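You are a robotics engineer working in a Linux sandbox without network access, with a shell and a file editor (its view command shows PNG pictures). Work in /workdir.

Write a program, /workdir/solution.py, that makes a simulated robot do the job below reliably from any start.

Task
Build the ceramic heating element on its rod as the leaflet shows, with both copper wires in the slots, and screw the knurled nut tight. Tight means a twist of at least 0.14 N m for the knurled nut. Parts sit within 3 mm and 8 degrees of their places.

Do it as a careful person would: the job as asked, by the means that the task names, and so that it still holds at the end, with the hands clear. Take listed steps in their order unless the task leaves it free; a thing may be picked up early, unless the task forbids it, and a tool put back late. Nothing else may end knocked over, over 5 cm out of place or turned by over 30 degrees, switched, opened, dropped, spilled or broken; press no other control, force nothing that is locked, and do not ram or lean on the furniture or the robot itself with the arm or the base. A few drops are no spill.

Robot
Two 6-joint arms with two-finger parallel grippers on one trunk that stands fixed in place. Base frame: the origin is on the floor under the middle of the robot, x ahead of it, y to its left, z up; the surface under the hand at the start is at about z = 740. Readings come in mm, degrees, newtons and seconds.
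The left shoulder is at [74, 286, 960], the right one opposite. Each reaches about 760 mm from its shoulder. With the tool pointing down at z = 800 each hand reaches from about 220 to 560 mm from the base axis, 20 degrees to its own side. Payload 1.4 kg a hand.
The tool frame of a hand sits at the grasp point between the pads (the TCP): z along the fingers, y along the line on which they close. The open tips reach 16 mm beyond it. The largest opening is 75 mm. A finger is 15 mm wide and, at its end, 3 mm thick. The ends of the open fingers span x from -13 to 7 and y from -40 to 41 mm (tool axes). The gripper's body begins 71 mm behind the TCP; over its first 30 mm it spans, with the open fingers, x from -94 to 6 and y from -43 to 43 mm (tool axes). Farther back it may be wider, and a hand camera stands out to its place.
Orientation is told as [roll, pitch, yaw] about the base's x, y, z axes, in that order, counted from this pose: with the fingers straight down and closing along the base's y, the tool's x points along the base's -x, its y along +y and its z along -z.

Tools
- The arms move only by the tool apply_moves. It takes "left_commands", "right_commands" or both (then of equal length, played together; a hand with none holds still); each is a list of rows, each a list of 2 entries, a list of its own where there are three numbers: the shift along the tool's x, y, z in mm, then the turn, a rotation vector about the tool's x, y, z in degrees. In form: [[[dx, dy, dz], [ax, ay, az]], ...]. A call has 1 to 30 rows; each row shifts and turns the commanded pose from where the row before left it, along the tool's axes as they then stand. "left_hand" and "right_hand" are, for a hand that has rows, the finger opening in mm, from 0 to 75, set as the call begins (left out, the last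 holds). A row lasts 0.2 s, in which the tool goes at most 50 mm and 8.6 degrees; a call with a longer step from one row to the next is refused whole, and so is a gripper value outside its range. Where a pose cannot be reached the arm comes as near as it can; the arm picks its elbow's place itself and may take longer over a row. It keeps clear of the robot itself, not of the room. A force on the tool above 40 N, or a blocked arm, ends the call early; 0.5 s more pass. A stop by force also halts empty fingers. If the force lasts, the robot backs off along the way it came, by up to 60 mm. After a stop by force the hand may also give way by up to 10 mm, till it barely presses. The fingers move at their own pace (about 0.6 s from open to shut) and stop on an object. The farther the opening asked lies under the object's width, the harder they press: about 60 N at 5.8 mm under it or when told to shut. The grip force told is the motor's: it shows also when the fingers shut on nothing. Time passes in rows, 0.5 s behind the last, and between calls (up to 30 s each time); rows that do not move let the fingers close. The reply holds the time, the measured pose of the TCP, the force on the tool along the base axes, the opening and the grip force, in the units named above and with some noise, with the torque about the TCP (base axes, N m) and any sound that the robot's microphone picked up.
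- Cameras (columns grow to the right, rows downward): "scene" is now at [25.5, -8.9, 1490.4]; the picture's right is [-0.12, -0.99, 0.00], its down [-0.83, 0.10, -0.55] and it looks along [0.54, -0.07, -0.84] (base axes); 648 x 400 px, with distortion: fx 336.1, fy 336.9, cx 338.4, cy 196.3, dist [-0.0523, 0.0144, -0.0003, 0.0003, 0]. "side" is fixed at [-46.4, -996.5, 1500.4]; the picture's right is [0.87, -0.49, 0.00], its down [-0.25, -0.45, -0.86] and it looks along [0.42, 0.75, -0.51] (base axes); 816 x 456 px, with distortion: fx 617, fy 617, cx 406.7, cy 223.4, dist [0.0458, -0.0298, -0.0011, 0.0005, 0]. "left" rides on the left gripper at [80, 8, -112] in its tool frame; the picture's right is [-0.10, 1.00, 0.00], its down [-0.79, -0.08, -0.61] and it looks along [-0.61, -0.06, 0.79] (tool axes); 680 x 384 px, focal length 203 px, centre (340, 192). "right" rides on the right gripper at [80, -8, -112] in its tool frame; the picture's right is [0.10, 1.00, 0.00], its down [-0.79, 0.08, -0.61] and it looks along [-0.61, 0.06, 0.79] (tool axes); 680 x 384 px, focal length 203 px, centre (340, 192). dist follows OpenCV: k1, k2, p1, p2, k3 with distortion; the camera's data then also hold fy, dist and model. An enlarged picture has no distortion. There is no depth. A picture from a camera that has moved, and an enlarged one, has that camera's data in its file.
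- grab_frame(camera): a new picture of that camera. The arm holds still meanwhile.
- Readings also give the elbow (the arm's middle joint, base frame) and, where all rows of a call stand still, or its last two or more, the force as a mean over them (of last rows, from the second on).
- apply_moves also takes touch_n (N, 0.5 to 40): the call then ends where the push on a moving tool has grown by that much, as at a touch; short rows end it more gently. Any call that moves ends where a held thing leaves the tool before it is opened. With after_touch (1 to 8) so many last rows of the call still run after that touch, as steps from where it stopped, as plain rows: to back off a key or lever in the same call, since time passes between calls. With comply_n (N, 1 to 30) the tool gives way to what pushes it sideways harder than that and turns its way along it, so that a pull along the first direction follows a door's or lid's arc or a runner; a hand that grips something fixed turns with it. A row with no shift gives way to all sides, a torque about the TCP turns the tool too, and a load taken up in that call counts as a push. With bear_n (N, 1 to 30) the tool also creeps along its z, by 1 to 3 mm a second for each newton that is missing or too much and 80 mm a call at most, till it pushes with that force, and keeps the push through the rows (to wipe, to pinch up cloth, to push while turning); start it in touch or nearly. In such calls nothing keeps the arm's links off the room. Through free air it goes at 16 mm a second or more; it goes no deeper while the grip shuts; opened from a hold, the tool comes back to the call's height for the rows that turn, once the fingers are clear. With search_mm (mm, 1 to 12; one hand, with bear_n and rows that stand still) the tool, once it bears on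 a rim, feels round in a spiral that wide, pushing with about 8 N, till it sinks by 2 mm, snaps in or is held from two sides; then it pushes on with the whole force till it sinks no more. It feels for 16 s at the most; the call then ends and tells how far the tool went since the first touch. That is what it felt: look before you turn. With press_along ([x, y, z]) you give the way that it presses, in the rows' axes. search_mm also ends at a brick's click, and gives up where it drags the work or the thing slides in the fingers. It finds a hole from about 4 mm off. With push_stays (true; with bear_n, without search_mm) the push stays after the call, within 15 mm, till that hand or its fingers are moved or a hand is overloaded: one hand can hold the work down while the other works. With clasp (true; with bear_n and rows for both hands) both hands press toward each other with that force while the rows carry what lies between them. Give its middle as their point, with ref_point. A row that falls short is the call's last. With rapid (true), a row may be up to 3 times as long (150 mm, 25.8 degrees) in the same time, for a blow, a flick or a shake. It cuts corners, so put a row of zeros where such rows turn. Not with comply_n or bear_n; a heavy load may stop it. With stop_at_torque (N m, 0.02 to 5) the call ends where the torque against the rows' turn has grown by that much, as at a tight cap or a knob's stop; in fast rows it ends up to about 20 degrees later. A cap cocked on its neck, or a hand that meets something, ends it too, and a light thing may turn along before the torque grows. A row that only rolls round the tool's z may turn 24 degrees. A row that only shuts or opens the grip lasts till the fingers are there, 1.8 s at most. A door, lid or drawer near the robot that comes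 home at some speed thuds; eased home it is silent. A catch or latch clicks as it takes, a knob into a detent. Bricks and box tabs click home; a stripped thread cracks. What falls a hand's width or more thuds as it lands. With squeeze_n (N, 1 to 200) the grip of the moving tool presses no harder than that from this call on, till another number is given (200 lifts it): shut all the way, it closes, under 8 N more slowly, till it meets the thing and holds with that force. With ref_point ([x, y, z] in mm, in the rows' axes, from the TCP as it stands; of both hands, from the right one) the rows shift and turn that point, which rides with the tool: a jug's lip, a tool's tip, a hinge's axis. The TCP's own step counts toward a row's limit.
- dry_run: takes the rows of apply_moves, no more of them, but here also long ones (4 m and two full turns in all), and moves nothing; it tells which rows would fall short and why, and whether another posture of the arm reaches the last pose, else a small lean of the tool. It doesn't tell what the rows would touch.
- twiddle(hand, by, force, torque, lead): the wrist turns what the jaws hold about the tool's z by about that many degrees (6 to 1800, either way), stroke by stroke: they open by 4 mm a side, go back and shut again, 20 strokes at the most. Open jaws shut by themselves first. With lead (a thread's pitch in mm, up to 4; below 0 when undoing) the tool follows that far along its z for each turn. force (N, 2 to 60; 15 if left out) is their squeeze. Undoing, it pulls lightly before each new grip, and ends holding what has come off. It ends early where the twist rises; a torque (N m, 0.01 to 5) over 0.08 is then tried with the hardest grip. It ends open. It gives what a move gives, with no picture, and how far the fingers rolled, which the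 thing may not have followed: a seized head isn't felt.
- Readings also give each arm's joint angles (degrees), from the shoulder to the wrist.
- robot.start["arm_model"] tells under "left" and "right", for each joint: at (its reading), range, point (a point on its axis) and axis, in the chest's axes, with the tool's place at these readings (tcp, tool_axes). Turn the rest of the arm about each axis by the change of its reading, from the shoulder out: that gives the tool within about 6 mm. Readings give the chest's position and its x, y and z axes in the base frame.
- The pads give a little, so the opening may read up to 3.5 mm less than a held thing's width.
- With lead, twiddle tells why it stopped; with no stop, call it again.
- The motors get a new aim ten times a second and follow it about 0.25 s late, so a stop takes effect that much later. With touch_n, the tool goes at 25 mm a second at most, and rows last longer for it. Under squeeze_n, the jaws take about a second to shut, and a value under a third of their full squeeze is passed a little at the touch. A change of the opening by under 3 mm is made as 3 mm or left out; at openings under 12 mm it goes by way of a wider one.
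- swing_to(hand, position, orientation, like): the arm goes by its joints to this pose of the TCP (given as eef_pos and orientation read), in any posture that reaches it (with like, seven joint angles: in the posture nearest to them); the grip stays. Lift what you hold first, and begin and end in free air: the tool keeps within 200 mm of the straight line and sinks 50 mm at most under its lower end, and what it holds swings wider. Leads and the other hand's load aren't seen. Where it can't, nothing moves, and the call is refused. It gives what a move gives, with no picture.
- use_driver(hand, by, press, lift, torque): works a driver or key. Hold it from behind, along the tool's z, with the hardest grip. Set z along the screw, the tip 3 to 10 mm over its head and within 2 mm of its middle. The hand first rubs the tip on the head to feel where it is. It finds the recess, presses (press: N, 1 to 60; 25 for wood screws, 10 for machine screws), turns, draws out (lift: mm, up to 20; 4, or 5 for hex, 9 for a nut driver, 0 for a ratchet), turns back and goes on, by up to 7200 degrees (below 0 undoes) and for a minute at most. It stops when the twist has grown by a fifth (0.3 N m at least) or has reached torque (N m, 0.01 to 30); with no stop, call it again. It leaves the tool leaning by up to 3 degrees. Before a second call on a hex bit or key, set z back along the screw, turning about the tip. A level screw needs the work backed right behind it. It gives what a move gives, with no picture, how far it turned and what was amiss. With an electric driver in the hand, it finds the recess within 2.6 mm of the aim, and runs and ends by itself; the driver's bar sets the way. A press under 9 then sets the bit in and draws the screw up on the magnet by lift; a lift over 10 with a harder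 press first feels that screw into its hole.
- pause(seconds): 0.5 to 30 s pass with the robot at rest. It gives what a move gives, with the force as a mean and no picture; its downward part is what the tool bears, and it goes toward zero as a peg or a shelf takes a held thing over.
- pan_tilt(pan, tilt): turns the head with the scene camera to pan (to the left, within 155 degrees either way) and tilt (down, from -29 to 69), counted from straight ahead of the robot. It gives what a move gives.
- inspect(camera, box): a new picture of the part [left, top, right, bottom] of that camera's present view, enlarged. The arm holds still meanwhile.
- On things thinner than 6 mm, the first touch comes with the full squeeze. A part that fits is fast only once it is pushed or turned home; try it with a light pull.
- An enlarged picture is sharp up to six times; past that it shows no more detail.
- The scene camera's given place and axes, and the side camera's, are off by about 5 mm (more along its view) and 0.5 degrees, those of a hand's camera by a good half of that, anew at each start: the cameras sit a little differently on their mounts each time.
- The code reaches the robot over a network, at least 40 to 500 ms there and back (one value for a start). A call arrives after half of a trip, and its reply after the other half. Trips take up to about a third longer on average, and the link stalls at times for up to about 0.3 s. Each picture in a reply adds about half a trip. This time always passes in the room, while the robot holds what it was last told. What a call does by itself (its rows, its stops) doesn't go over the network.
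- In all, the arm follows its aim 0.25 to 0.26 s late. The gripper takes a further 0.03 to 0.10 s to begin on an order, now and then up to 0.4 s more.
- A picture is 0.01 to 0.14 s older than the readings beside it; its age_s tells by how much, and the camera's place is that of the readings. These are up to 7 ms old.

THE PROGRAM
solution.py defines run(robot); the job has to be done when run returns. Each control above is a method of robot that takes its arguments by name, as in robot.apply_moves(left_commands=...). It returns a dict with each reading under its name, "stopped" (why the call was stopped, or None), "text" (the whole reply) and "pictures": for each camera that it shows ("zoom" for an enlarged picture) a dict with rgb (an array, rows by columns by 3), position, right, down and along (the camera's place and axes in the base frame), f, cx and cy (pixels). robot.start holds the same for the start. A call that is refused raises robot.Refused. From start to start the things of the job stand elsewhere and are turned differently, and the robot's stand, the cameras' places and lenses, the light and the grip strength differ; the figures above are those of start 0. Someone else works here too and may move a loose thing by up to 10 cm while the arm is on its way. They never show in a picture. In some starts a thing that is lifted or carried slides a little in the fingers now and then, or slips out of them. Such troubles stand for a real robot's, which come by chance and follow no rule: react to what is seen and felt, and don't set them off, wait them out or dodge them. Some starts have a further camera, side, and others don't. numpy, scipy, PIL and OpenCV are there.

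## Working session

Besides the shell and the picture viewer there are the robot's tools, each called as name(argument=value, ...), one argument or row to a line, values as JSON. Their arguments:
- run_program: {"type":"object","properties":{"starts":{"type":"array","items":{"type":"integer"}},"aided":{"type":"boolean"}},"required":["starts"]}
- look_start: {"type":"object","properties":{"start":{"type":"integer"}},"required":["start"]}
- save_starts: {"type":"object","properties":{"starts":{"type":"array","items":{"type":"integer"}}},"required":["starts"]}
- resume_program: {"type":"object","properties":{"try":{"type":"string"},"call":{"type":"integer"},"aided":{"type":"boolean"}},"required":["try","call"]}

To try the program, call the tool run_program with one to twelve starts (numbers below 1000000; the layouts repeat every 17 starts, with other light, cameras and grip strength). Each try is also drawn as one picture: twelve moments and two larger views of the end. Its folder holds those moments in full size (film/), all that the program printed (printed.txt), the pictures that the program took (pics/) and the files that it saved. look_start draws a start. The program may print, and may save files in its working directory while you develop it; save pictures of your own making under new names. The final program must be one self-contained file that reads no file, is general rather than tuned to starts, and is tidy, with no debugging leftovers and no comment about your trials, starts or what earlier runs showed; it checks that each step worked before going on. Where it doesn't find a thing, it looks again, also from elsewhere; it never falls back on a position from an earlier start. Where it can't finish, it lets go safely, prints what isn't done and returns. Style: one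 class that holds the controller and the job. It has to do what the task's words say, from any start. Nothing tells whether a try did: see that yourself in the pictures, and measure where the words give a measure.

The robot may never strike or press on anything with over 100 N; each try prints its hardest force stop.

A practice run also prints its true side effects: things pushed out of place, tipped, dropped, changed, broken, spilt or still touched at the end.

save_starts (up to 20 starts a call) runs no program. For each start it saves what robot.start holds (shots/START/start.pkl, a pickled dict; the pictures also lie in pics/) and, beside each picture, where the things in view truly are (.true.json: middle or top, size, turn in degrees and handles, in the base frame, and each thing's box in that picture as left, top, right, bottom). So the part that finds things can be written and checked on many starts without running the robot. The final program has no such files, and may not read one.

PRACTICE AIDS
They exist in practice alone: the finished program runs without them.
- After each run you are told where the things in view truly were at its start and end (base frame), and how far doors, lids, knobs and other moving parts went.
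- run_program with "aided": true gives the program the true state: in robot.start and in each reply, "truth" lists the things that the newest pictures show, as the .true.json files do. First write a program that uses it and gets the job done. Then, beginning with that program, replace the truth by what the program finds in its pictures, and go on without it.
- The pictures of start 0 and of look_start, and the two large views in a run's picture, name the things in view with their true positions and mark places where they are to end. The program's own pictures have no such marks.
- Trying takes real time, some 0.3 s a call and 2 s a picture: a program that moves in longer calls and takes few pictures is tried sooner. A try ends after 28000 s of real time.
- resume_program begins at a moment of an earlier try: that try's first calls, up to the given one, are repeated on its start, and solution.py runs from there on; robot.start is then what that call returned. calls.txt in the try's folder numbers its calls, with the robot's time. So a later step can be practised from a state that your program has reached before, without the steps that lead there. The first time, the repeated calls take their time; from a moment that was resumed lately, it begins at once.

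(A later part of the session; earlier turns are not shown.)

```bash
cd /workdir && ls -la . dev runs && cat mk.sh && cat dev/base.py && cat dev/p1_geom.py
```

```text
.:
total 56
drwxr-xr-x  7 agent agent  4096 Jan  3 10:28 .
drwxr-xr-x 22 root  root   4096 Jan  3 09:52 ..
drwxr-xr-x  2 agent agent  4096 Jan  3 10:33 dev
-rw-r--r--  1 agent agent    72 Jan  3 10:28 mk.sh
-rw-r--r--  1 agent agent   898 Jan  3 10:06 mos.py
drwxr-xr-x  2 agent agent  4096 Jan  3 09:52 pics
drwxr-xr-x 12 agent agent  4096 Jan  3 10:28 runs
drwxr-xr-x 19 agent agent  4096 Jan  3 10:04 shots
-rw-r--r--  1 agent agent 19064 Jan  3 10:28 solution.py
drwxr-xr-x  3 agent agent  4096 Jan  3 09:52 start0

dev:
total 68
drwxr-xr-x 2 agent agent 4096 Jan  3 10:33 .
drwxr-xr-x 7 agent agent 4096 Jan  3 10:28 ..
-rw-r--r-- 1 agent agent 4425 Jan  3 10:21 base.py
-rw-r--r-- 1 agent agent 2839 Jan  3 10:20 cal.py
-rw-r--r-- 1 agent agent 1014 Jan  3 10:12 e1.py
-rw-r--r-- 1 agent agent  757 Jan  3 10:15 e2.py
-rw-r--r-- 1 agent agent 1015 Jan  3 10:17 e3.py
-rw-r--r-- 1 agent agent 1009 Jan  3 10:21 e4.py
-rw-r--r-- 1 agent agent 1591 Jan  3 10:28 e5.py
-rw-r--r-- 1 agent agent 3037 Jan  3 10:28 glue.py
-rw-r--r-- 1 agent agent 1980 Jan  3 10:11 kin.py
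-rw-r--r-- 1 agent agent  272 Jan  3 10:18 logs.py
-rw-r--r-- 1 agent agent 1951 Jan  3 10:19 p1_geom.py
-rw-r--r-- 1 agent agent 1325 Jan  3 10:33 t1.py
-rw-r--r-- 1 agent agent 8060 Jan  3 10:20 vis0.py

runs:
total 48
drwxr-xr-x 12 agent agent 4096 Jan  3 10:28 .
drwxr-xr-x  7 agent agent 4096 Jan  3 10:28 ..
drwxr-xr-x  4 agent agent 4096 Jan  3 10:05 002_start5
drwxr-xr-x  4 agent agent 4096 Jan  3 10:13 003_start5
drwxr-xr-x  4 agent agent 4096 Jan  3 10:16 005_start0
drwxr-xr-x  4 agent agent 4096 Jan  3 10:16 005_start10
drwxr-xr-x  4 agent agent 4096 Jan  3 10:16 005_start11
drwxr-xr-x  4 agent agent 4096 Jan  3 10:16 005_start16
drwxr-xr-x  4 agent agent 4096 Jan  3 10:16 005_start9
drwxr-xr-x  4 agent agent 4096 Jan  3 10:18 006_start5
drwxr-xr-x  4 agent agent 4096 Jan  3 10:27 007_start5
drwxr-xr-x  4 agent agent 4096 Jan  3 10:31 008_start5
cat dev/base.py dev/p1_geom.py dev/vis0.py dev/glue.py $1 > solution.py
import numpy as np, cv2, pickle, time
from scipy.spatial.transform import Rotation as Rot
np.set_printoptions(precision=2,suppress=True,linewidth=200)
R0=np.diag([-1.,1,-1])
def rv(v): return Rot.from_rotvec(np.radians(v)).as_matrix()
def vr(R): return np.degrees(Rot.from_matrix(R).as_rotvec())
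def tool(yaw,lean): return rv([0,0,yaw])@rv([0,-lean,0])@R0
import builtins
_out=open('out.txt','w')
def print(*a,**k): builtins.print(*a,**k,file=_out); _out.flush()
from scipy.optimize import least_squares
class Arm:
    def __init__(s,m,chest):
        s.idx=[0,1,3,4,5,6]
        s.at=np.array(m['at'])[s.idx]; s.rng=np.array(m['range'])[s.idx]
        s.pt=np.array(m['point'])[s.idx]+chest; s.ax=np.array(m['axis'])[s.idx]
        s.ax/=np.linalg.norm(s.ax,axis=1)[:,None]
        s.tcp=np.array(m['tcp'])+chest; s.R=Rot.from_matrix(np.array(m['tool_axes']).T).as_matrix()
    def fk(s,q):
        R=np.eye(3);t=np.zeros(3)
        for i in range(6):
            Ri=rv(s.ax[i]*(q[i]-s.at[i]))
            t=t+R@(s.pt[i]-Ri@s.pt[i]); R=R@Ri
        return R@s.tcp+t,R@s.R
    def ik(s,p,R,q0):
        def f(q):
            a,B=s.fk(q); return np.r_[a-p,200*Rot.from_matrix(B@R.T).as_rotvec()]
        return least_squares(f,q0).x
def proj(p, X):
    d=np.array(X,float)-p['position']
    x,y,z=d@p['right'],d@p['down'],d@p['along']
    x/=z;y/=z
    if 'dist' in p:
        k=p['dist'];r2=x*x+y*y;s=1+k[0]*r2+k[1]*r2*r2
        x*=s;y*=s
    return p['cx']+p['f']*x,p['cy']+p.get('fy',p['f'])*y
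class Dev:
    def __init__(s,robot):
        s.robot=robot; s.r=robot.start; s.log=[]
        s.cmd={h:s.pose(h) for h in ('left','right')}
        s.arm={h:Arm(robot.start['arm_model'][h],np.array(robot.start['chest position'])) for h in ('left','right')} if 'arm_model' in robot.start else None
        s.cams=dict(robot.start['pictures'])
    def pose(s,h,r=None):
        r=r or s.r
        return np.array(r[h+'_eef_pos'],float),Rot.from_euler('xyz',r[h+'_orientation'],degrees=True).as_matrix()@R0
    def call(s,name,**k):
        r=getattr(s.robot,name)(**k)
        s.log.append((name,k,{a:b for a,b in r.items() if a!='pictures'},{c:{a:(b if a!='rgb' else cv2.imencode('.png',b)[1]) for a,b in p.items()} for c,p in r.get('pictures',{}).items()}))
        if 'left_eef_pos' in r: s.r=r
        s.cams.update(r.get('pictures',{}))
        return r
    def rows(s,h,p,R,step=30,turn=8,hold=0,n=None):
        p0,Ra=s.cmd[h]; w=vr(Ra.T@R)
        n=n or max(1,int(np.ceil(max(np.linalg.norm(p-p0)/step,np.linalg.norm(w)/turn))))
        rows=[]
        for i in range(n):
            Ri=Ra@rv(w*i/n)
            rows.append([list(Ri.T@(p-p0)/n),list(w/n)])
        return rows+[[[0,0,0],[0,0,0]]]*hold
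    def move(s,h,p,R,step=30,turn=8,hold=0,grip=None,tag='',**k):
        p=np.array(p,float)
        rows=s.rows(h,p,R,step,turn,hold)
        if grip is not None: k[h+'_hand']=grip
        for i in range(0,len(rows),30):
            r=s.call('apply_moves',**{h+'_commands':rows[i:i+30]},**k)
            if r['stopped']: break
        s.cmd[h]=(p,R)
        s.show(h,tag); return r
    def show(s,h,tag=''):
        a,B=s.pose(h); p,R=s.cmd[h]; r=s.r
        print(len(s.log),tag,'t',r['t'],'cmd',p,'err',a-p,'rot',vr(B@R.T),'F',r[h+'_force'],'M',r[h+'_moment'],'gap',r[h+'_finger_gap'],r[h+'_finger_force'],'q',r[h+'_joint angles'],r['stopped'])
    def zoom(s,cam,X,z=6):
        if cam in('left','right'):
            p,R=s.pose(cam); sg=1 if cam=='left' else -1
            c=dict(position=p+R@np.array([80,8*sg,-112]),right=R@np.array([-.1*sg,.995,0]),down=R@np.array([-.787,-.08*sg,-.611]),along=R@np.array([-.608,-.061*sg,.791]),f=202.6,cx=340,cy=192); H,W=384,680
        else:
            c=s.cams[cam]; H,W=c['rgb'].shape[:2]
        u,v=proj(c,X); w,hh=W/z/2,H/z/2
        u=np.clip(u,w,W-w);v=np.clip(v,hh,H-hh)
        return s.call('inspect',camera=cam,box=[float(u-w),float(v-hh),float(u+w),float(v+hh)])['pictures']['zoom']
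    def q(s,h): return s.arm[h].ik(*s.pose(h),np.array(s.r[h+'_joint angles'])[s.arm[h].idx])
    def qc(s,h): return s.arm[h].ik(*s.cmd[h],s.q(h))
    def path(s,h,poses,**k):
        rows=[]
        for p,R in poses:
            rows+=s.rows(h,p,R,n=1); s.cmd[h]=(p,R)
        return s.call('apply_moves',**{h+'_commands':rows},**k)
    def things(s,name):
        return [t for t in s.r['truth'] if t['name']==name]
    def save(s): pickle.dump(s.log,open('log.pkl','wb'))
from types import SimpleNamespace as Record

import cv2
import numpy as np
from scipy.spatial.transform import Rotation

UP = np.array([0.0, 0.0, 1.0])


# ---------------------------------------------------------------- poses

def turn(degrees):
    """Rotation matrix of a rotation vector in degrees."""
    return cv2.Rodrigues(np.radians(np.asarray(degrees, float)))[0]


def turn_of(matrix):
    """Rotation vector in degrees of a rotation matrix."""
    return Rotation.from_matrix(matrix[:3, :3]).as_rotvec(degrees=True)


def frame(origin=(0, 0, 0), axes=None):
    """4 x 4 pose from a place and a rotation matrix."""
    pose = np.eye(4)
    pose[:3, 3] = origin
    if axes is not None:
        pose[:3, :3] = axes
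    return pose


def inverse(pose):
    return frame(-pose[:3, :3].T @ pose[:3, 3], pose[:3, :3].T)


def place(pose, points):
    return np.asarray(points, float) @ pose[:3, :3].T + pose[:3, 3]


def nudged(pose, shift=(0, 0, 0), degrees=(0, 0, 0)):
    """The pose shifted, and turned about its own origin, along the base axes."""
    return frame(pose[:3, 3] + shift, turn(degrees) @ pose[:3, :3])


def difference(pose, other):
    """Shift and turn (base axes) that lead from `other` to `pose`."""
    return np.r_[pose[:3, 3] - other[:3, 3], turn_of(pose[:3, :3] @ other[:3, :3].T)]


def length(vector):
    return np.linalg.norm(vector, axis=-1)


def unit(vector):
    return vector / np.maximum(length(vector), 1e-9)[..., None]


def angle(a, b):
    return np.degrees(np.arccos(np.clip(unit(a) @ unit(b), -1, 1)))


def swing(a, b):
    """Shortest rotation that takes direction a to direction b."""
    axis = np.cross(a, b)
    if length(axis) < 1e-9:
        axis = np.cross(a, [0.6, 0.8, 0.0])
    return turn(unit(axis) * angle(a, b))


def heading(vector):
    return np.degrees(np.arctan2(vector[1], vector[0]))


def wrapped(degrees, period=360.0):
    return (degrees + period / 2) % period - period / 2
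```

```bash
cd /workdir && cat dev/vis0.py && cat dev/glue.py && cat dev/e5.py && cat dev/logs.py && cat dev/t1.py; nproc; free -g
```

```text
# ---------------------------------------------------------------- shapes
def solid(profile, rims=None, slots=False, windows=False, at=(0,0,0)):
    profile=np.array(profile,float)
    return Record(profile=profile, rims=range(len(profile)) if rims is None else rims, slots=slots, windows=windows, at=np.array(at,float))
G=dict(slot=15.,floor=10.,hole=3.5,ww=2.2,wh=11.,wl=-11.,dr=13.6,dz=2.,wc=4.,we=.4,nr=11.,nR=11.8,nc=.9,nb=-2.9,ncol=6.5,nhole=3.1,
       rod=3.,tipr=1.9,tipz=2.,wx=14.,wr=1.6,wtop=33.7,wt=.8,wz=2.,block=136.,thr=3.,sb=-10.2,bb=-13.2,db=-5.2,nbb=-6.,wb=-2.)
def models(G):
    return dict(
 spacer=[solid([(G['hole'],11),(17.5,11),(17.5,G['sb']),(G['hole'],G['sb'])],slots=True)],
 bobbin=[solid([(G['hole'],14),(17.5,14),(17.5,G['bb']),(G['hole'],G['bb'])],slots=True,windows=True)],
 disc=[solid([(G['hole'],6),(G['dr'],6),(17.5,G['dz']),(17.5,G['db']),(G['hole'],G['db'])])],
 washer=[solid([(G['wc'],2),(10-G['we'],2),(10,2-G['we']),(10,G['we']+G['wb']),(10-G['we'],G['wb']),(G['wc'],G['wb'])],rims=(0,2,3))],
 nut=[solid([(G['nhole'],7),(G['nr'],7),(G['nR'],7-G['nc']),(G['nR'],G['nb']+G['nc']),(G['nr'],G['nb']),(G['ncol'],G['nb']),(G['ncol'],G['nbb']),(G['nhole'],G['nbb'])],rims=(0,1,2,3,6,7))],
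 head=[solid([(0,0),(G['tipr'],0),(G['thr'],-G['tipz']),(G['thr'],-22),(G['rod'],-22.01),(G['rod'],-G['block']),(0,-G['block'])],rims=(1,5))]+
      [solid([(0,-G['wtop']),(G['wt'],-G['wtop']),(G['wr'],-G['wtop']-G['wz']),(G['wr'],-G['block']),(0,-G['block'])],rims=(1,3),at=(s*G['wx'],0,0)) for s in (1,-1)])

def inside(body, points):
    local=points-body.at
    r=np.hypot(local[...,0],local[...,1]); z=local[...,2]
    outer=body.profile[1:-1][::-1]
    hit=(z<outer[-1,1]-.05)&(z>outer[0,1]+.05)&(r<np.interp(z,outer[:,1]+np.arange(len(outer))*1e-6,outer[:,0])-.05)&(r>body.profile[:,0].min()+.05)
    if body.slots:
        hit&=(r<G['floor']-.05)|(np.abs(local[...,1])>np.abs(local[...,0])*np.tan(np.radians(G['slot']))+.05)
    return hit

def segment(a,b,n):
    t=(np.arange(n)[:,None]+.5)/n
    a,b=np.array(a,float),np.array(b,float)
    return np.hstack([a+(b-a)*t,np.tile(unit(b-a),(n,1))])
def polar(r,phi,z): return np.array([r*np.cos(phi),r*np.sin(phi),z])
def arc(r,z,a,b,n):
    phi=a+(b-a)*(np.arange(n)+.5)/n
    return np.c_[r*np.cos(phi),r*np.sin(phi),np.full(n,z),-np.sin(phi),np.cos(phi),np.zeros(n)]
def edges(body,eye,ref):
    """ref: body with nominal dims for the counts"""
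    out=[]; sp=1.0
    cnt=lambda l:max(2,int(round(l/sp)))
    h=np.radians(G['slot']); top=body.profile[0,1]; bot=body.profile[-1,1]
    for i in body.rims:
        r,z=body.profile[i]; r0=ref.profile[i,0]
        if body.slots and r>15:
            for k in (0,np.pi):
                out.append(arc(r,z,k+h,k+np.pi-h,45)); out.append(arc(G['floor'],z,k-h,k+h,5))
                for s in (h,-h): out.append(segment(polar(G['floor'],k+s,z),polar(r,k+s,z),7))
        else: out.append(arc(r,z,0,2*np.pi,max(24,cnt(6.28*r0))))
    if body.slots:
        for k in (0,np.pi):
            for s in (h,-h): out.append(segment(polar(17.5,k+s,top),polar(17.5,k+s,bot),cnt(2*top)))
    if body.windows:
        for k in np.radians([45,90,135,225,270,315]):
            w=G['ww']/17.5
            for s in (w,-w): out.append(segment(polar(17.5,k+s,G['wh']),polar(17.5,k+s,G['wl']),10))
            for s in ('wh','wl'): out.append(arc(17.5,G[s],k-w*.7,k+w*.7,2))
    e=eye-body.at; er=np.hypot(e[0],e[1]); ep=np.arctan2(e[1],e[0])
    for i in range(1,len(body.profile)-2):
        (r1,z1),(r2,z2)=body.profile[i:i+2]
        if abs(ref.profile[i,1]-ref.profile[i+1,1])<1.2: continue
        c=(r1+(r2-r1)*(e[2]-z1)/(z2-z1))/er
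        if abs(c)>=.98: continue
        for s in (1,-1):
            phi=ep+s*np.arccos(c)
            if body.slots and abs(np.sin(phi))<np.sin(h): continue
            out.append(segment(polar(r1,phi,z1),polar(r2,phi,z2),int(np.clip(cnt(length(ref.profile[i]-ref.profile[i+1])),8,40))))
    out=np.vstack(out); out[:,:3]+=body.at
    return out
STEPS=np.array([.3,.7,1.3,2,3,4.5,6,8,10,13,16,20,24,28,33])
def outline(model,pose,view,ref=None):
    eye=place(inverse(pose),view.eye)
    e=np.vstack([edges(b,eye,r) for b,r in zip(model,ref or model)])
    rays=e[:,None,:3]+unit(eye-e[:,:3])[:,None]*STEPS[:,None]
    vis=~np.any([inside(b,rays).any(1) for b in model],0)
    return place(pose,e[:,:3]),e[:,3:]@pose[:3,:3].T,vis
def view_of(shot):
    u,_,v=np.linalg.svd(np.array([shot['right'],shot['down'],shot['along']],float))
    rgb=shot['rgb'].astype(np.float32)
    return Record(eye=np.array(shot['position'],float),axes=u@v,f=shot['f'],centre=np.array([shot['cx']-.5,shot['cy']-.5]),rgb=rgb,soft=cv2.GaussianBlur(rgb,(0,0),.8))
def project(view,points):
    d=(points-view.eye)@view.axes.T
    return view.centre+view.f*d[...,:2]/d[...,2:]
def normals(view,X,T):
    p=project(view,X); t=unit(project(view,X+.05*T)-p)
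    return p,np.c_[-t[:,1],t[:,0]]
def seek(view,p,n,reach):
    s=np.arange(-reach-1,reach+1.01,.5); t=np.c_[n[:,1],-n[:,0]]
    prof=0
    for k in (-2,0,2):
        m=(p[:,None]+s[:,None]*n[:,None]+k*t[:,None]).astype(np.float32)
        prof=prof+cv2.remap(view.soft,m[...,0],m[...,1],cv2.INTER_LINEAR,borderMode=cv2.BORDER_REPLICATE)/3
    g=length(prof[:,2:]-prof[:,:-2])/(prof.mean((1,2))[:,None]+10)
    s=s[1:-1]
    peak=(g[:,1:-1]>=g[:,:-2])&(g[:,1:-1]>g[:,2:])
    sc=peak*np.sqrt(g[:,1:-1])*np.exp(-.5*(s[1:-1]/(reach*.7))**2)
    i=sc.argmax(1)+1; a=np.arange(len(p))
    l,c,r=g[a,i-1],g[a,i],g[a,i+1]
    off=s[i]+.25*(l-r)/np.minimum(l-2*c+r,-1e-9)
    H,W=view.rgb.shape[:2]
    ok=(sc.max(1)>0)&(p[:,0]>3)&(p[:,1]>3)&(p[:,0]<W-4)&(p[:,1]<H-4)
    return np.where(ok,off,0),ok*c**2/(c**2+.04**2)
def refine(views,model,pose,reaches=(12,8,5,3,2,2),sig=(20,20,20,10,10,10)):
    p0=pose
    for reach in reaches:
        data=[]
        for v in views:
            X,T,vis=outline(model,pose,v); X,T=X[vis],T[vis]
            p,n=normals(v,X,T); off,w=seek(v,p,n,reach)
            d=(X-v.eye)@v.axes.T
            g=(np.c_[n,-(n*d[:,:2]).sum(1)/d[:,2]]*v.f/d[:,2:])@v.axes
            J=np.c_[g,np.radians(np.cross(X-pose[:3,3],g))]
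            data.append((J,off,w))
        J,off,w=[np.concatenate(x) for x in zip(*data)]
        P=np.diag(1/np.array(sig,float)**2)*20; e=difference(p0,pose); x=np.zeros(6)
        for it in range(6):
            ww=w/(1+((off-J@x)/(reach*(.6 if it<2 else .25)))**2)**2
            x=np.linalg.solve(J.T@(J*ww[:,None])+P,J.T@(ww*off)+P@e)
        pose=nudged(pose,x[:3],x[3:])
    return pose,(w*(np.abs(off-J@x)<1)).mean()
def field(view,blur=1.5):
    L=np.log(view.soft+10)
    gx=cv2.Sobel(L,-1,1,0)/8; gy=cv2.Sobel(L,-1,0,1)/8
    xx,yy,xy=(gx*gx).sum(2),(gy*gy).sum(2),(gx*gy).sum(2)
    d=xx+yy+.04**2
    return cv2.GaussianBlur(np.dstack([(xx-yy)/d,2*xy/d]),(0,0),blur)
def sweep(view,F,model,pose,radius):
    X,T,vis=outline(model,pose,view); p,n=normals(view,X[vis],T[vis])
    Fp=np.pad(F,((1000,1000),(1000,1000),(0,0))); q=np.round(p).astype(int)+1000
    acc=0
    for (u,v),(a,b) in zip(q,n):
        if min(u,v)<radius or v>1384+radius or u>1680+radius: continue
        acc=acc+Fp[v-radius:v+radius+1,u-radius:u+radius+1]@np.array([a*a-b*b,2*a*b],np.float32)
    j,i=np.unravel_index(acc.argmax(),acc.shape)
    z=(pose[:3,3]-view.eye)@view.axes[2]
    c=project(view,pose[:3,3])+[i-radius,j-radius]
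    ray=np.r_[(c-view.centre)/view.f,1]@view.axes
    Rr=swing(unit(pose[:3,3]-view.eye),unit(ray))
    return acc.max()/len(q),frame(view.eye,Rr)@frame(-view.eye)@pose
def draw(view,model,pose,s=2,box=None):
    im=cv2.resize((255*(view.rgb[...,::-1]/view.rgb.max())**.7).astype(np.uint8),None,fx=s,fy=s,interpolation=cv2.INTER_CUBIC)
    X,T,vis=outline(model,pose,view); p=project(view,X[vis])
    for q in p: cv2.circle(im,tuple(np.round(((q+.5)*s-.5)*16).astype(int)),12,(0,255,0),-1,cv2.LINE_AA,4)
    if box:
        c=((p.min(0)+p.max(0))/2*s).astype(int); im=np.pad(im,((999,999),(999,999),(0,0)))[c[1]+999-box//2:c[1]+999+box//2,c[0]+999-box//2:c[0]+999+box//2]
    return im[::-1,::-1].copy()
G.update({'slot': 15, 'floor': 10, 'ww':2.1,'wh':11.3,'wl':-11.2,'dr':13.6,'dz':2.1,'wc':3.95,'we':.3,'nr':11,'nR':11.8,'nb':-2.8,'wx':14,'wr':1.63,'wtop':34,'wt':.7,'wz':2.2,'block':138,'tipr':2,'tipz':1.6,'sb':-10.4,'bb':-13.23,'db':-5.34,'nbb':-5.8,'wb':-1.75})
M=models(G)
NAMES={'spacer':'cold spacer','bobbin':'wound bobbin','disc':'end disc','washer':'thick washer','nut':'knurled nut'}
def find(v,name,guess,radius=70,scales=(.92,.96,1,1.04,1.08),rolls=(0,),views=(),sig=(20,20,20,4,4,4)):
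    F=field(v,2)
    b=max((sweep(v,F,M[name],frame(v.eye+(guess[:3,3]-v.eye)*k,turn(v.axes[2]*r)@guess[:3,:3]),radius) for k in scales for r in rolls),key=lambda x:x[0])
    pose,q=refine([v],M[name],b[1],(8,5,3,2,2),sig=sig)
    if views: pose,q=refine([v,*views],M[name],pose,(8,5,3,2,2),sig=sig)
    return pose,q
class D2(Dev):
    def T(s,h): return frame(*s.pose(h))
    def C(s,h): return frame(*s.cmd[h])
    def go(s,h,T,**k): return s.move(h,T[:3,3],T[:3,:3],**k)
    def look(s,h,X,z): return view_of(s.zoom(h,X,z))
    def settle(s,h,T,tol=1.,ztol=2.,n=6):
        for i in range(n):
            e=difference(T,s.T(h))
            if length(e[:2])<tol and abs(e[2])<ztol: break
            c=nudged(s.C(h),e[:3]*(.9 if i==0 else .7),e[3:]*.5); s.shake(h,c)
        print('settle',i,difference(T,s.T(h)))
    def shake(s,h,c,n=8,amp=(.6,.9,1.2,1.1,.9,.6),**k):
        A=s.arm[h]; q=A.ik(c[:3,3],c[:3,:3],s.q(h))
        return s.path(h,[A.fk(q+np.array(amp)*[1,1,-1,1,1,1]*(1-i/n)*(-1)**i) for i in range(n+1)],**k)
    def pic(s,name,v,*mp):
        im=(255*(v.rgb[...,::-1]/v.rgb.max())**.7).astype(np.uint8).copy()
        for m,pose in mp:
            X,T,vis=outline(M[m],pose,v)
            for q in project(v,X[vis]): cv2.circle(im,tuple(np.round(q*16).astype(int)),10,(0,255,0),-1,cv2.LINE_AA,4)
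        cv2.imwrite(f'v{len(s.log):03d}_{name}.png',im[::-1,::-1])
    def truth(s,name): return [(t['centre'],t['yaw'],t['tilt']) for t in s.r['truth'] if t['name']==NAMES.get(name,name)]
    def pick(s,h,name,guess,yaw,lean,up,squeeze=15,depth=8):
        g=frame((0,0,up),turn([0,0,yaw-heading(guess[:3,0])])@tool(0,lean))@frame((3,0,-depth))
        above=nudged(guess@g,(0,0,45))
        s.go(h,nudged(above,(0,0,50)),grip=60); s.go(h,above)
        v=s.look(h,guess[:3,3],3.5); P,q=find(v,name,guess); s.pic('pre',v,(name,P)); print('seen',q,difference(P,guess))
        if name in('disc','washer','nut'): P=frame(P[:3,3],swing(guess[:3,2],P[:3,2])@guess[:3,:3])
        s.go(h,nudged(P@g,(0,0,8)),step=12); s.settle(h,P@g,1.5,1.5)
        v=s.look(h,P[:3,3],4.5); P2,q=find(v,name,P,30,(1,)); s.pic('at',v,(name,P2)); print('seen',q,difference(P2,P))
        s.go(h,s.C(h),grip=0,hold=5,squeeze_n=squeeze,tag='close')
        H=inverse(s.T(h))@P2
        s.go(h,nudged(s.C(h),(0,0,60)),step=15,tag='lift')
        v=s.look(h,(s.T(h)@H)[:3,3],5.5); P3,q=find(v,name,s.T(h)@H,40,(1,)); s.pic('held',v,(name,P3))
        H2=inverse(s.T(h))@P3; print('held',q,H2[:3,3],difference(H2,H),s.truth(name))
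        return H2
def run(robot):
    d=D2(robot); h='right'
    try:
        d.move(h,[430,-180,950],tool(30,30))
        H=d.pick(h,'spacer',frame([567,-76,763],turn([0,0,77])),32,42,2)
        head=frame([520,0,914],turn([0,0,90]))
        def goal(gap): return head@frame((0,0,11+gap))@inverse(H)
        c=d.C(h); c[2,3]=970; d.go(h,c); d.go(h,goal(25))
        v1=d.look(h,[520,0,865],1.8); v2=d.look(h,[520,0,915],3.5)
        head,q=find(v1,'head',head,60,rolls=(-2,0,2),views=[v2]); print('head',q,difference(head,frame([520,0,914],turn([0,0,90]))))
        d.pic('head',v1,('head',head),('spacer',d.T(h)@H))
        d.go(h,goal(8),step=8)
        for it in range(4):
            d.settle(h,goal(4),.6,2)
            v=d.look(h,head[:3,3]-[0,0,4],3.8)
            head,q=find(v,'head',head,15,(1,),sig=(5,5,5,.5,.5,.5)); P,q2=find(v,'spacer',d.T(h)@H,10,(1,)); H=inverse(d.T(h))@P
            rel=inverse(head)@P; off=place(rel,[0,0,-11]); print('rel',q,q2,off,turn_of(rel),H[:3,3],d.truth('spacer'))
            d.pic('rel',v,('head',head),('spacer',P))
            if length(off[:2])<.6: break
        for it in range(10):
            d.go(h,nudged(d.C(h),-head[:3,2]*4),step=2,tag='down')
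            v=d.look(h,head[:3,3]-[0,0,10],3.8)
            h2,q=find(v,'head',head,15,(1,),sig=(5,5,1,.5,.5,.5)); P,q2=find(v,'spacer',d.T(h)@H,10,(1,))
            rel=inverse(h2)@P; off=place(rel,[0,0,-11]); print('rel',q,q2,off,turn_of(rel),(inverse(d.T(h))@P)[:3,3],difference(h2,head),d.truth('spacer'),d.truth('element head'))
            d.pic('rel',v,('head',h2),('spacer',P))
    finally: d.save()
import pickle,cv2,numpy as np,glob
def load(run):
    L=pickle.load(open(glob.glob(f'/workdir/runs/{run}*')[0]+'/log.pkl','rb'))
    for e in L:
        for c,p in e[3].items():
            if 'rgb' in p and p['rgb'].ndim<3: p['rgb']=cv2.imdecode(p['rgb'],1)
    return L
import sys; sys.path.insert(0,'/workdir/dev'); sys.path.insert(0,'/workdir')
from logs import *; from mos import mosaic
exec(open('/workdir/dev/p1_geom.py').read()); exec(open('/workdir/dev/vis0.py').read())
exec(open('/workdir/dev/glue.py').read().split('class D2')[0])
np.set_printoptions(precision=2,suppress=True,linewidth=200)
L=load('008')
true=frame([520,0,914],turn([0,0,90]))
for i in (15,16,24,28,32):
    v=view_of(L[i][3]['zoom']); sp=[t for t in L[i][2]['truth'] if t['name']=='cold spacer'][0]
    r=L[i][2]; T=frame(r['right_eef_pos'],Rotation.from_euler('xyz',r['right_orientation'],degrees=True).as_matrix()@np.diag([-1,1,-1.]))
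    g=frame(place(T,[0,1.4,8.6]),turn([0,0,92]))
    P,q=find(v,'spacer',g,10,(1,))
    print(i,'true rel',np.array(sp['centre'])-[520,0,914])
    views=[v] if i!=15 else [v,view_of(L[16][3]['zoom'])]
    F=field(v,1.2); res=[]
    for yaw in (-4,-2,0,2,4):
      for k in (.93,.96,.99,1.02,1.05):
        guess=nudged(true,(0,4,3),(.6,-1,yaw))
        s,p=sweep(v,F,M['head'],frame(v.eye+(guess[:3,3]-v.eye)*k,guess[:3,:3]),30)
        p,q=refine(views,M['head'],p,(4,3,2,2,2,2),sig=(20,20,20,4,4,4))
        res.append((q,s,p))
    res.sort(key=lambda x:-x[0])
    for q,s,p in res[:4]: print('   ',round(q,2),round(s,2),turn([0,0,90])@(inverse(p)@P)[:3,3],difference(p,true))
2
               total        used        free      shared  buff/cache   available
Mem:               3           0           3           0           0           3
Swap:              0           0           0
```

View /workdir/start0/pics/000_scene.png

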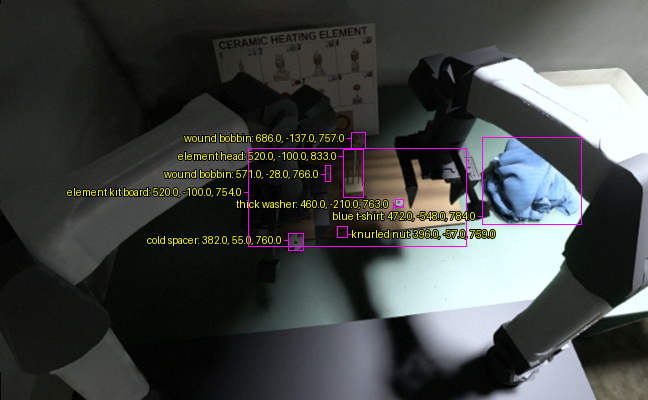

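```bash
cd /workdir && ls runs/008_start5 runs/008_start5/* | head -120; cat runs/008_start5/out.txt | cut -c1-400
```

```text
runs/008_start5/calls.txt
runs/008_start5/film.png
runs/008_start5/log.pkl
runs/008_start5/out.txt
runs/008_start5/printed.txt
runs/008_start5/solution.py
runs/008_start5/v004_pre.png
runs/008_start5/v010_at.png
runs/008_start5/v013_held.png
runs/008_start5/v017_head.png
runs/008_start5/v025_rel.png
runs/008_start5/v029_rel.png
runs/008_start5/v033_rel.png
runs/008_start5/v037_rel.png
runs/008_start5/v039_rel.png
runs/008_start5/v041_rel.png
runs/008_start5/v043_rel.png
runs/008_start5/v045_rel.png
runs/008_start5/v047_rel.png
runs/008_start5/v049_rel.png
runs/008_start5/v051_rel.png
runs/008_start5/v053_rel.png
runs/008_start5/v055_rel.png
runs/008_start5/v057_rel.png

runs/008_start5:
calls.txt
film
film.png
log.pkl
out.txt
pics
printed.txt
solution.py
v004_pre.png
v010_at.png
v013_held.png
v017_head.png
v025_rel.png
v029_rel.png
v033_rel.png
v037_rel.png
v039_rel.png
v041_rel.png
v043_rel.png
v045_rel.png
v047_rel.png
v049_rel.png
v051_rel.png
v053_rel.png
v055_rel.png
v057_rel.png

runs/008_start5/film:
00_0s.png
01_12s.png
02_17s.png
03_29s.png
04_35s.png
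05_45s.png
06_51s.png
07_63s.png
08_69s.png
09_80s.png
10_85s.png
11_94s.png

runs/008_start5/pics:
000_left.json
000_left.png
000_right.json
000_right.png
000_scene.json
000_scene.png
000_side.json
000_side.png
005_zoom.json
005_zoom.png
013_zoom.json
013_zoom.png
017_zoom.json
017_zoom.png
021_zoom.json
021_zoom.png
022_zoom.json
022_zoom.png
033_zoom.json
033_zoom.png
039_zoom.json
039_zoom.png
044_zoom.json
044_zoom.png
050_zoom.json
050_zoom.png
052_zoom.json
052_zoom.png
054_zoom.json
054_zoom.png
057_zoom.json
057_zoom.png
059_zoom.json
059_zoom.png
061_zoom.json
061_zoom.png
064_zoom.json
064_zoom.png
066_zoom.json
066_zoom.png
068_zoom.json
068_zoom.png
071_zoom.json
071_zoom.png
073_zoom.json
073_zoom.png
1  t 3.1 cmd [ 430. -180.  950.] err [-3.  -3.6  1.1] rot [-0.02  0.22 -0.25] F [0.0, -1.7, 0.1] M [0.02, 0.01, 0.0] gap 75.1 0.1 q [16.0, 8.0, 0.0, 104.8, 38.2, 83.1, -12.0] None
2  t 5.4 cmd [560.57 -80.02 863.94] err [-2.17 -4.68  3.16] rot [-0.08  0.42 -0.07] F [-0.3, -1.3, 0.5] M [-0.03, 0.02, 0.02] gap 59.9 0.1 q [21.9, 38.0, 0.0, 87.1, 13.8, 83.3, -7.4] None
3  t 6.7 cmd [560.57 -80.02 813.94] err [ 4.03 -0.88 10.16] rot [ 0.37 -0.59 -0.  ] F [0.0, 0.1, 0.2] M [-0.01, 0.01, 0.0] gap 59.9 0.2 q [22.0, 43.0, 0.0, 89.8, 4.9, 83.3, -7.3] None
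seen 0.8717068 [-5.76  1.84  5.52  0.46 -1.31  1.  ]
5  t 8.8 cmd [554.74 -78.34 782.28] err [ 4.76 -1.26  8.82] rot [ 0.37 -0.66 -0.54] F [-0.9, -0.3, 1.0] M [0.01, 0.03, -0.06] gap 59.9 0.1 q [22.4, 45.6, 0.0, 94.6, -3.9, 83.3, -7.5] None
settle 4 [-0.16 -0.84  0.78  0.06 -0.14 -0.23]
seen 0.8649025 [-0.32 -1.4  -0.99  0.04 -0.04 -0.16]
11 close t 23.9 cmd [553.57 -78.28 771.3 ] err [1.73 0.48 2.2 ] rot [-0.04 -0.21 -0.03] F [0.0, 0.3, 0.0] M [0.0, -0.04, 0.03] gap 35.6 12.9 q [22.7, 47.7, 0.0, 95.0, -5.6, 83.2, -7.9] None
12 lift t 25.5 cmd [553.57 -78.28 831.3 ] err [ -5.27  -1.52 -13.6 ] rot [-0.83  1.67  0.11] F [0.1, -0.2, -1.1] M [0.0, -0.04, -0.01] gap 35.5 12.6 q [22.8, 41.6, 0.0, 93.1, 4.4, 83.2, -7.9] None
held 0.8506426 [0.35 1.29 8.72] [0.57 2.43 0.31 1.16 0.08 1.28] [([559.0, -77.0, 805.0], 75.0, 2)]
14  t 27.9 cmd [553.57 -78.28 970.  ] err [ -0.37  -2.02 -15.3 ] rot [-0.88  1.75 -0.09] F [-1.4, 0.0, -0.9] M [0.04, 0.0, -0.01] gap 35.5 12.0 q [22.5, 33.1, 0.0, 74.3, 31.9, 83.1, -8.0] None
15  t 29.3 cmd [517.13  -4.95 956.72] err [ 0.17 -3.35  2.78] rot [-0.01 -0.04 -0.92] F [-1.7, -0.3, -1.0] M [-0.01, 0.02, -0.02] gap 35.5 13.0 q [30.3, 33.5, 0.0, 73.0, 32.6, 79.6, -11.9] None
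head 0.52923846 [ 1.39  9.72 -1.08  0.52 -0.97  3.12]
18  t 32.1 cmd [518.36   4.38 938.54] err [ 0.64 -4.28  6.96] rot [-0.12  0.17 -1.  ] F [0.4, -0.1, -0.2] M [-0.03, 0.04, 0.03] gap 35.5 12.2 q [30.6, 34.8, 0.0, 74.3, 29.4, 77.8, -14.0] None
settle 5 [-0.97 -0.48 -1.36 -0.41  0.45 -0.06]
rel 0.21535818 0.8750082 [2.47 0.71 5.29] [1.87 1.6  0.76] [0.2  1.43 8.51] [([527.0, 12.0, 924.0], 92.0, 3)]
settle 3 [ 0.53 -0.2  -1.43 -0.03 -0.11 -0.32]
rel 0.24352778 0.8437184 [1.81 0.27 3.86] [1.32 1.21 0.3 ] [0.12 1.35 8.73] [([527.0, 11.0, 925.0], 91.0, 2)]
settle 3 [ 0.32  0.04  0.03  0.01  0.03 -0.16]
rel 0.2362564 0.8755583 [1.43 0.09 3.33] [0.73 0.87 0.07] [-0.16  1.56  8.66] [([527.0, 9.0, 925.0], 91.0, 1)]
settle 3 [ 0.31  0.41  0.72  0.23 -0.41  0.02]
rel 0.24942216 0.86774796 [-1.39  0.07  3.05] [ 0.93  0.87 -0.4 ] [-0.01  1.44  8.45] [([526.0, 6.0, 925.0], 91.0, 1)]
38 down t 75.9 cmd [511.11 -11.05 917.18] err [ 7.49  9.65 18.02] rot [ 2.39 -2.72  0.81] F [0.0, 0.5, 4.4] M [0.01, 0.04, 0.05] gap 35.5 12.7 q [29.9, 30.9, 0.0, 86.1, 15.8, 76.0, -13.8] None
rel 0.29162562 0.86435574 [-0.94 -0.38  2.81] [ 0.63  0.85 -0.48] [-0.06  1.45  8.44] [-0.06  0.28 -0.01  0.02  0.06  0.08] [([527.0, 6.0, 925.0], 91.0, 1)] [([520.0, -1.0, 833.0], -90.0, 0)]
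40 down t 77.9 cmd [511.21 -11.   913.19] err [ 9.39  9.7  21.41] rot [ 2.55 -3.47  0.49] F [1.2, 0.3, 3.0] M [0.03, -0.02, 0.0] gap 35.5 12.0 q [29.9, 30.9, 0.0, 86.7, 14.6, 76.3, -13.8] None
rel 0.31926915 0.82682246 [-1.89 -2.52  2.65] [ 1.44  2.21 -1.29] [0.1  1.29 8.48] [-0.26  0.74 -0.58 -0.24  0.23  0.26] [([529.0, 6.0, 925.0], 90.0, 3)] [([520.0, -1.0, 833.0], -90.0, 0)]
42 down t 79.7 cmd [511.31 -10.96 909.19] err [ 9.99 10.66 24.01] rot [ 2.7  -3.76  0.54] F [-0.3, 0.1, 4.1] M [0.0, 0.05, 0.01] gap 35.3 11.6 q [30.0, 31.0, 0.0, 87.1, 13.7, 76.3, -13.8] None
rel 0.30924043 0.6687293 [-1.2  -3.42  2.61] [ 1.45  2.92 -2.02] [-0.68  0.83  7.12] [-0.41  0.25 -0.44 -0.13  0.13  0.19] [([530.0, 7.0, 924.0], 89.0, 7)] [([520.0, -1.0, 833.0], -90.0, 0)]
44 down t 81.5 cmd [511.41 -10.91 905.19] err [11.49  9.71 26.61] rot [ 3.01 -4.17  0.59] F [-0.4, -0.3, 1.8] M [0.03, 0.0, -0.06] gap 35.3 11.2 q [29.8, 31.0, 0.0, 87.8, 12.5, 76.2, -13.9] None
rel 0.27485856 0.3246097 [ 0.28 -4.98  2.49] [-1.95 -2.3   0.32] [-1.75  2.01  7.19] [-0.13  0.16 -0.95 -0.31  0.3   0.1 ] [([531.0, 7.0, 923.0], 87.0, 14)] [([520.0, -1.0, 833.0], -90.0, 0)]
46 down t 83.5 cmd [511.51 -10.86 901.19] err [11.59 10.56 30.41] rot [ 3.08 -4.4   0.54] F [0.3, 0.3, 3.4] M [0.02, 0.04, 0.01] gap 35.3 11.1 q [29.8, 31.0, 0.0, 88.0, 12.1, 76.2, -13.8] None
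rel 0.28790182 0.35227716 [ 0.15 -5.04  2.24] [-2.32 -1.91 -3.24] [-1.25  1.76  6.56] [-0.21  0.33 -0.85 -0.32  0.26  0.12] [([531.0, 7.0, 923.0], 87.0, 14)] [([520.0, -1.0, 833.0], -90.0, 0)]
48 down t 85.5 cmd [511.62 -10.81 897.19] err [11.88 10.51 33.21] rot [ 3.28 -4.64  0.56] F [0.9, 1.0, 2.4] M [0.05, 0.0, -0.01] gap 35.3 11.1 q [29.9, 31.0, 0.0, 88.4, 11.3, 76.2, -13.8] None
rel 0.26871982 0.32166225 [ 1.09 -7.1   1.24] [-1.78 -0.19 -0.6 ] [-2.68  1.6   8.2 ] [-0.42  0.52 -1.02 -0.33  0.31  0.23] [([532.0, 8.0, 922.0], 86.0, 17)] [([520.0, -1.0, 833.0], -90.0, 0)]
50 down t 87.3 cmd [511.72 -10.76 893.19] err [12.88 11.26 35.61] rot [ 3.47 -5.04  0.53] F [0.3, 0.6, 2.9] M [0.03, 0.01, -0.02] gap 34.9 9.7 q [29.8, 31.1, 0.0, 88.9, 10.3, 76.2, -13.8] None
rel 0.24768779 0.22815186 [-1.17 -7.65 -0.31] [-1.85 -1.51 -1.34] [-0.85 -0.23  6.58] [-0.16  0.77 -1.34 -0.42  0.39  0.22] [([533.0, 8.0, 921.0], 85.0, 22)] [([520.0, -1.0, 833.0], -90.0, 0)]
52 down t 89.6 cmd [511.82 -10.72 889.19] err [14.78 12.32 35.31] rot [ 3.63 -5.32  0.58] F [1.3, 1.0, 3.3] M [0.01, 0.01, -0.01] gap 34.6 14.2 q [29.9, 31.7, 0.0, 89.2, 9.0, 76.2, -13.8] None
rel 0.2674255 0.18679953 [ 1.02 -9.1  -5.32] [-3.16 -1.7  -0.21] [-0.38  1.21  7.57] [-0.11  0.91 -1.64 -0.63  0.48  0.29] [([535.0, 9.0, 917.0], 83.0, 34)] [([520.0, -1.0, 833.0], -90.0, 0)]
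54 down t 91.5 cmd [511.92 -10.67 885.2 ] err [16.18 13.17 38.2 ] rot [ 3.82 -5.72  0.54] F [1.1, 0.6, 3.3] M [0.03, 0.03, 0.01] gap 34.6 13.9 q [29.9, 32.0, 0.0, 89.4, 8.2, 76.2, -13.8] None
rel 0.27387673 0.17469074 [ 0.69 -8.95 -6.07] [-2.38 -1.91 -0.3 ] [0.29 1.12 6.36] [ 0.56  1.13 -1.73 -0.57  0.46  0.12] [([537.0, 10.0, 916.0], 83.0, 33)] [([520.0, -1.0, 833.0], -90.0, 0)]
56 down t 93.4 cmd [512.02 -10.62 881.2 ] err [17.68 13.72 41.1 ] rot [ 4.18 -6.24  0.51] F [1.3, 1.6, 3.5] M [-0.01, 0.04, -0.02] gap 34.6 14.6 q [29.8, 32.1, 0.0, 89.8, 7.1, 76.2, -13.8] None
rel 0.2392781 0.17213129 [  3.77 -12.27  -6.91] [-3.43 -1.53 -0.09] [-0.35  1.49  7.38] [-0.31 -0.37 -2.07 -0.76  0.59  0.04] [([538.0, 11.0, 915.0], 82.0, 33)] [([520.0, -1.0, 833.0], -90.0, 0)]
```

```bash
cd /workdir && python3 mos.py /tmp/a.png 2 1 1 runs/008_start5/v017_head.png runs/008_start5/v025_rel.png runs/008_start5/v013_held.png runs/008_start5/v037_rel.png; cat mos.py
```

```text
import sys,cv2,numpy as np
def mosaic(files,out,cols=2,scale=1.0,gamma=1.0):
    ims=[cv2.imread(f) if isinstance(f,str) else f for f in files]
    if gamma!=1: ims=[(255*(i/255.)**gamma).astype(np.uint8) for i in ims]
    h=max(i.shape[0] for i in ims); w=max(i.shape[1] for i in ims)
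    ims=[cv2.copyMakeBorder(i,0,h-i.shape[0],0,w-i.shape[1],cv2.BORDER_CONSTANT) for i in ims]
    for f,i in zip(files,ims):
        if isinstance(f,str): cv2.putText(i,f.split('/')[-1][:-4],(3,14),0,0.5,(0,255,255),1)
    while len(ims)%cols: ims.append(np.zeros_like(ims[0]))
    m=np.vstack([np.hstack(ims[i:i+cols]) for i in range(0,len(ims),cols)])
    if scale!=1: m=cv2.resize(m,None,fx=scale,fy=scale,interpolation=cv2.INTER_CUBIC if scale>1 else cv2.INTER_AREA)
    cv2.imwrite(out,m)
if __name__=='__main__':
    mosaic(sys.argv[5:],sys.argv[1],int(sys.argv[2]),float(sys.argv[3]),float(sys.argv[4]))
```

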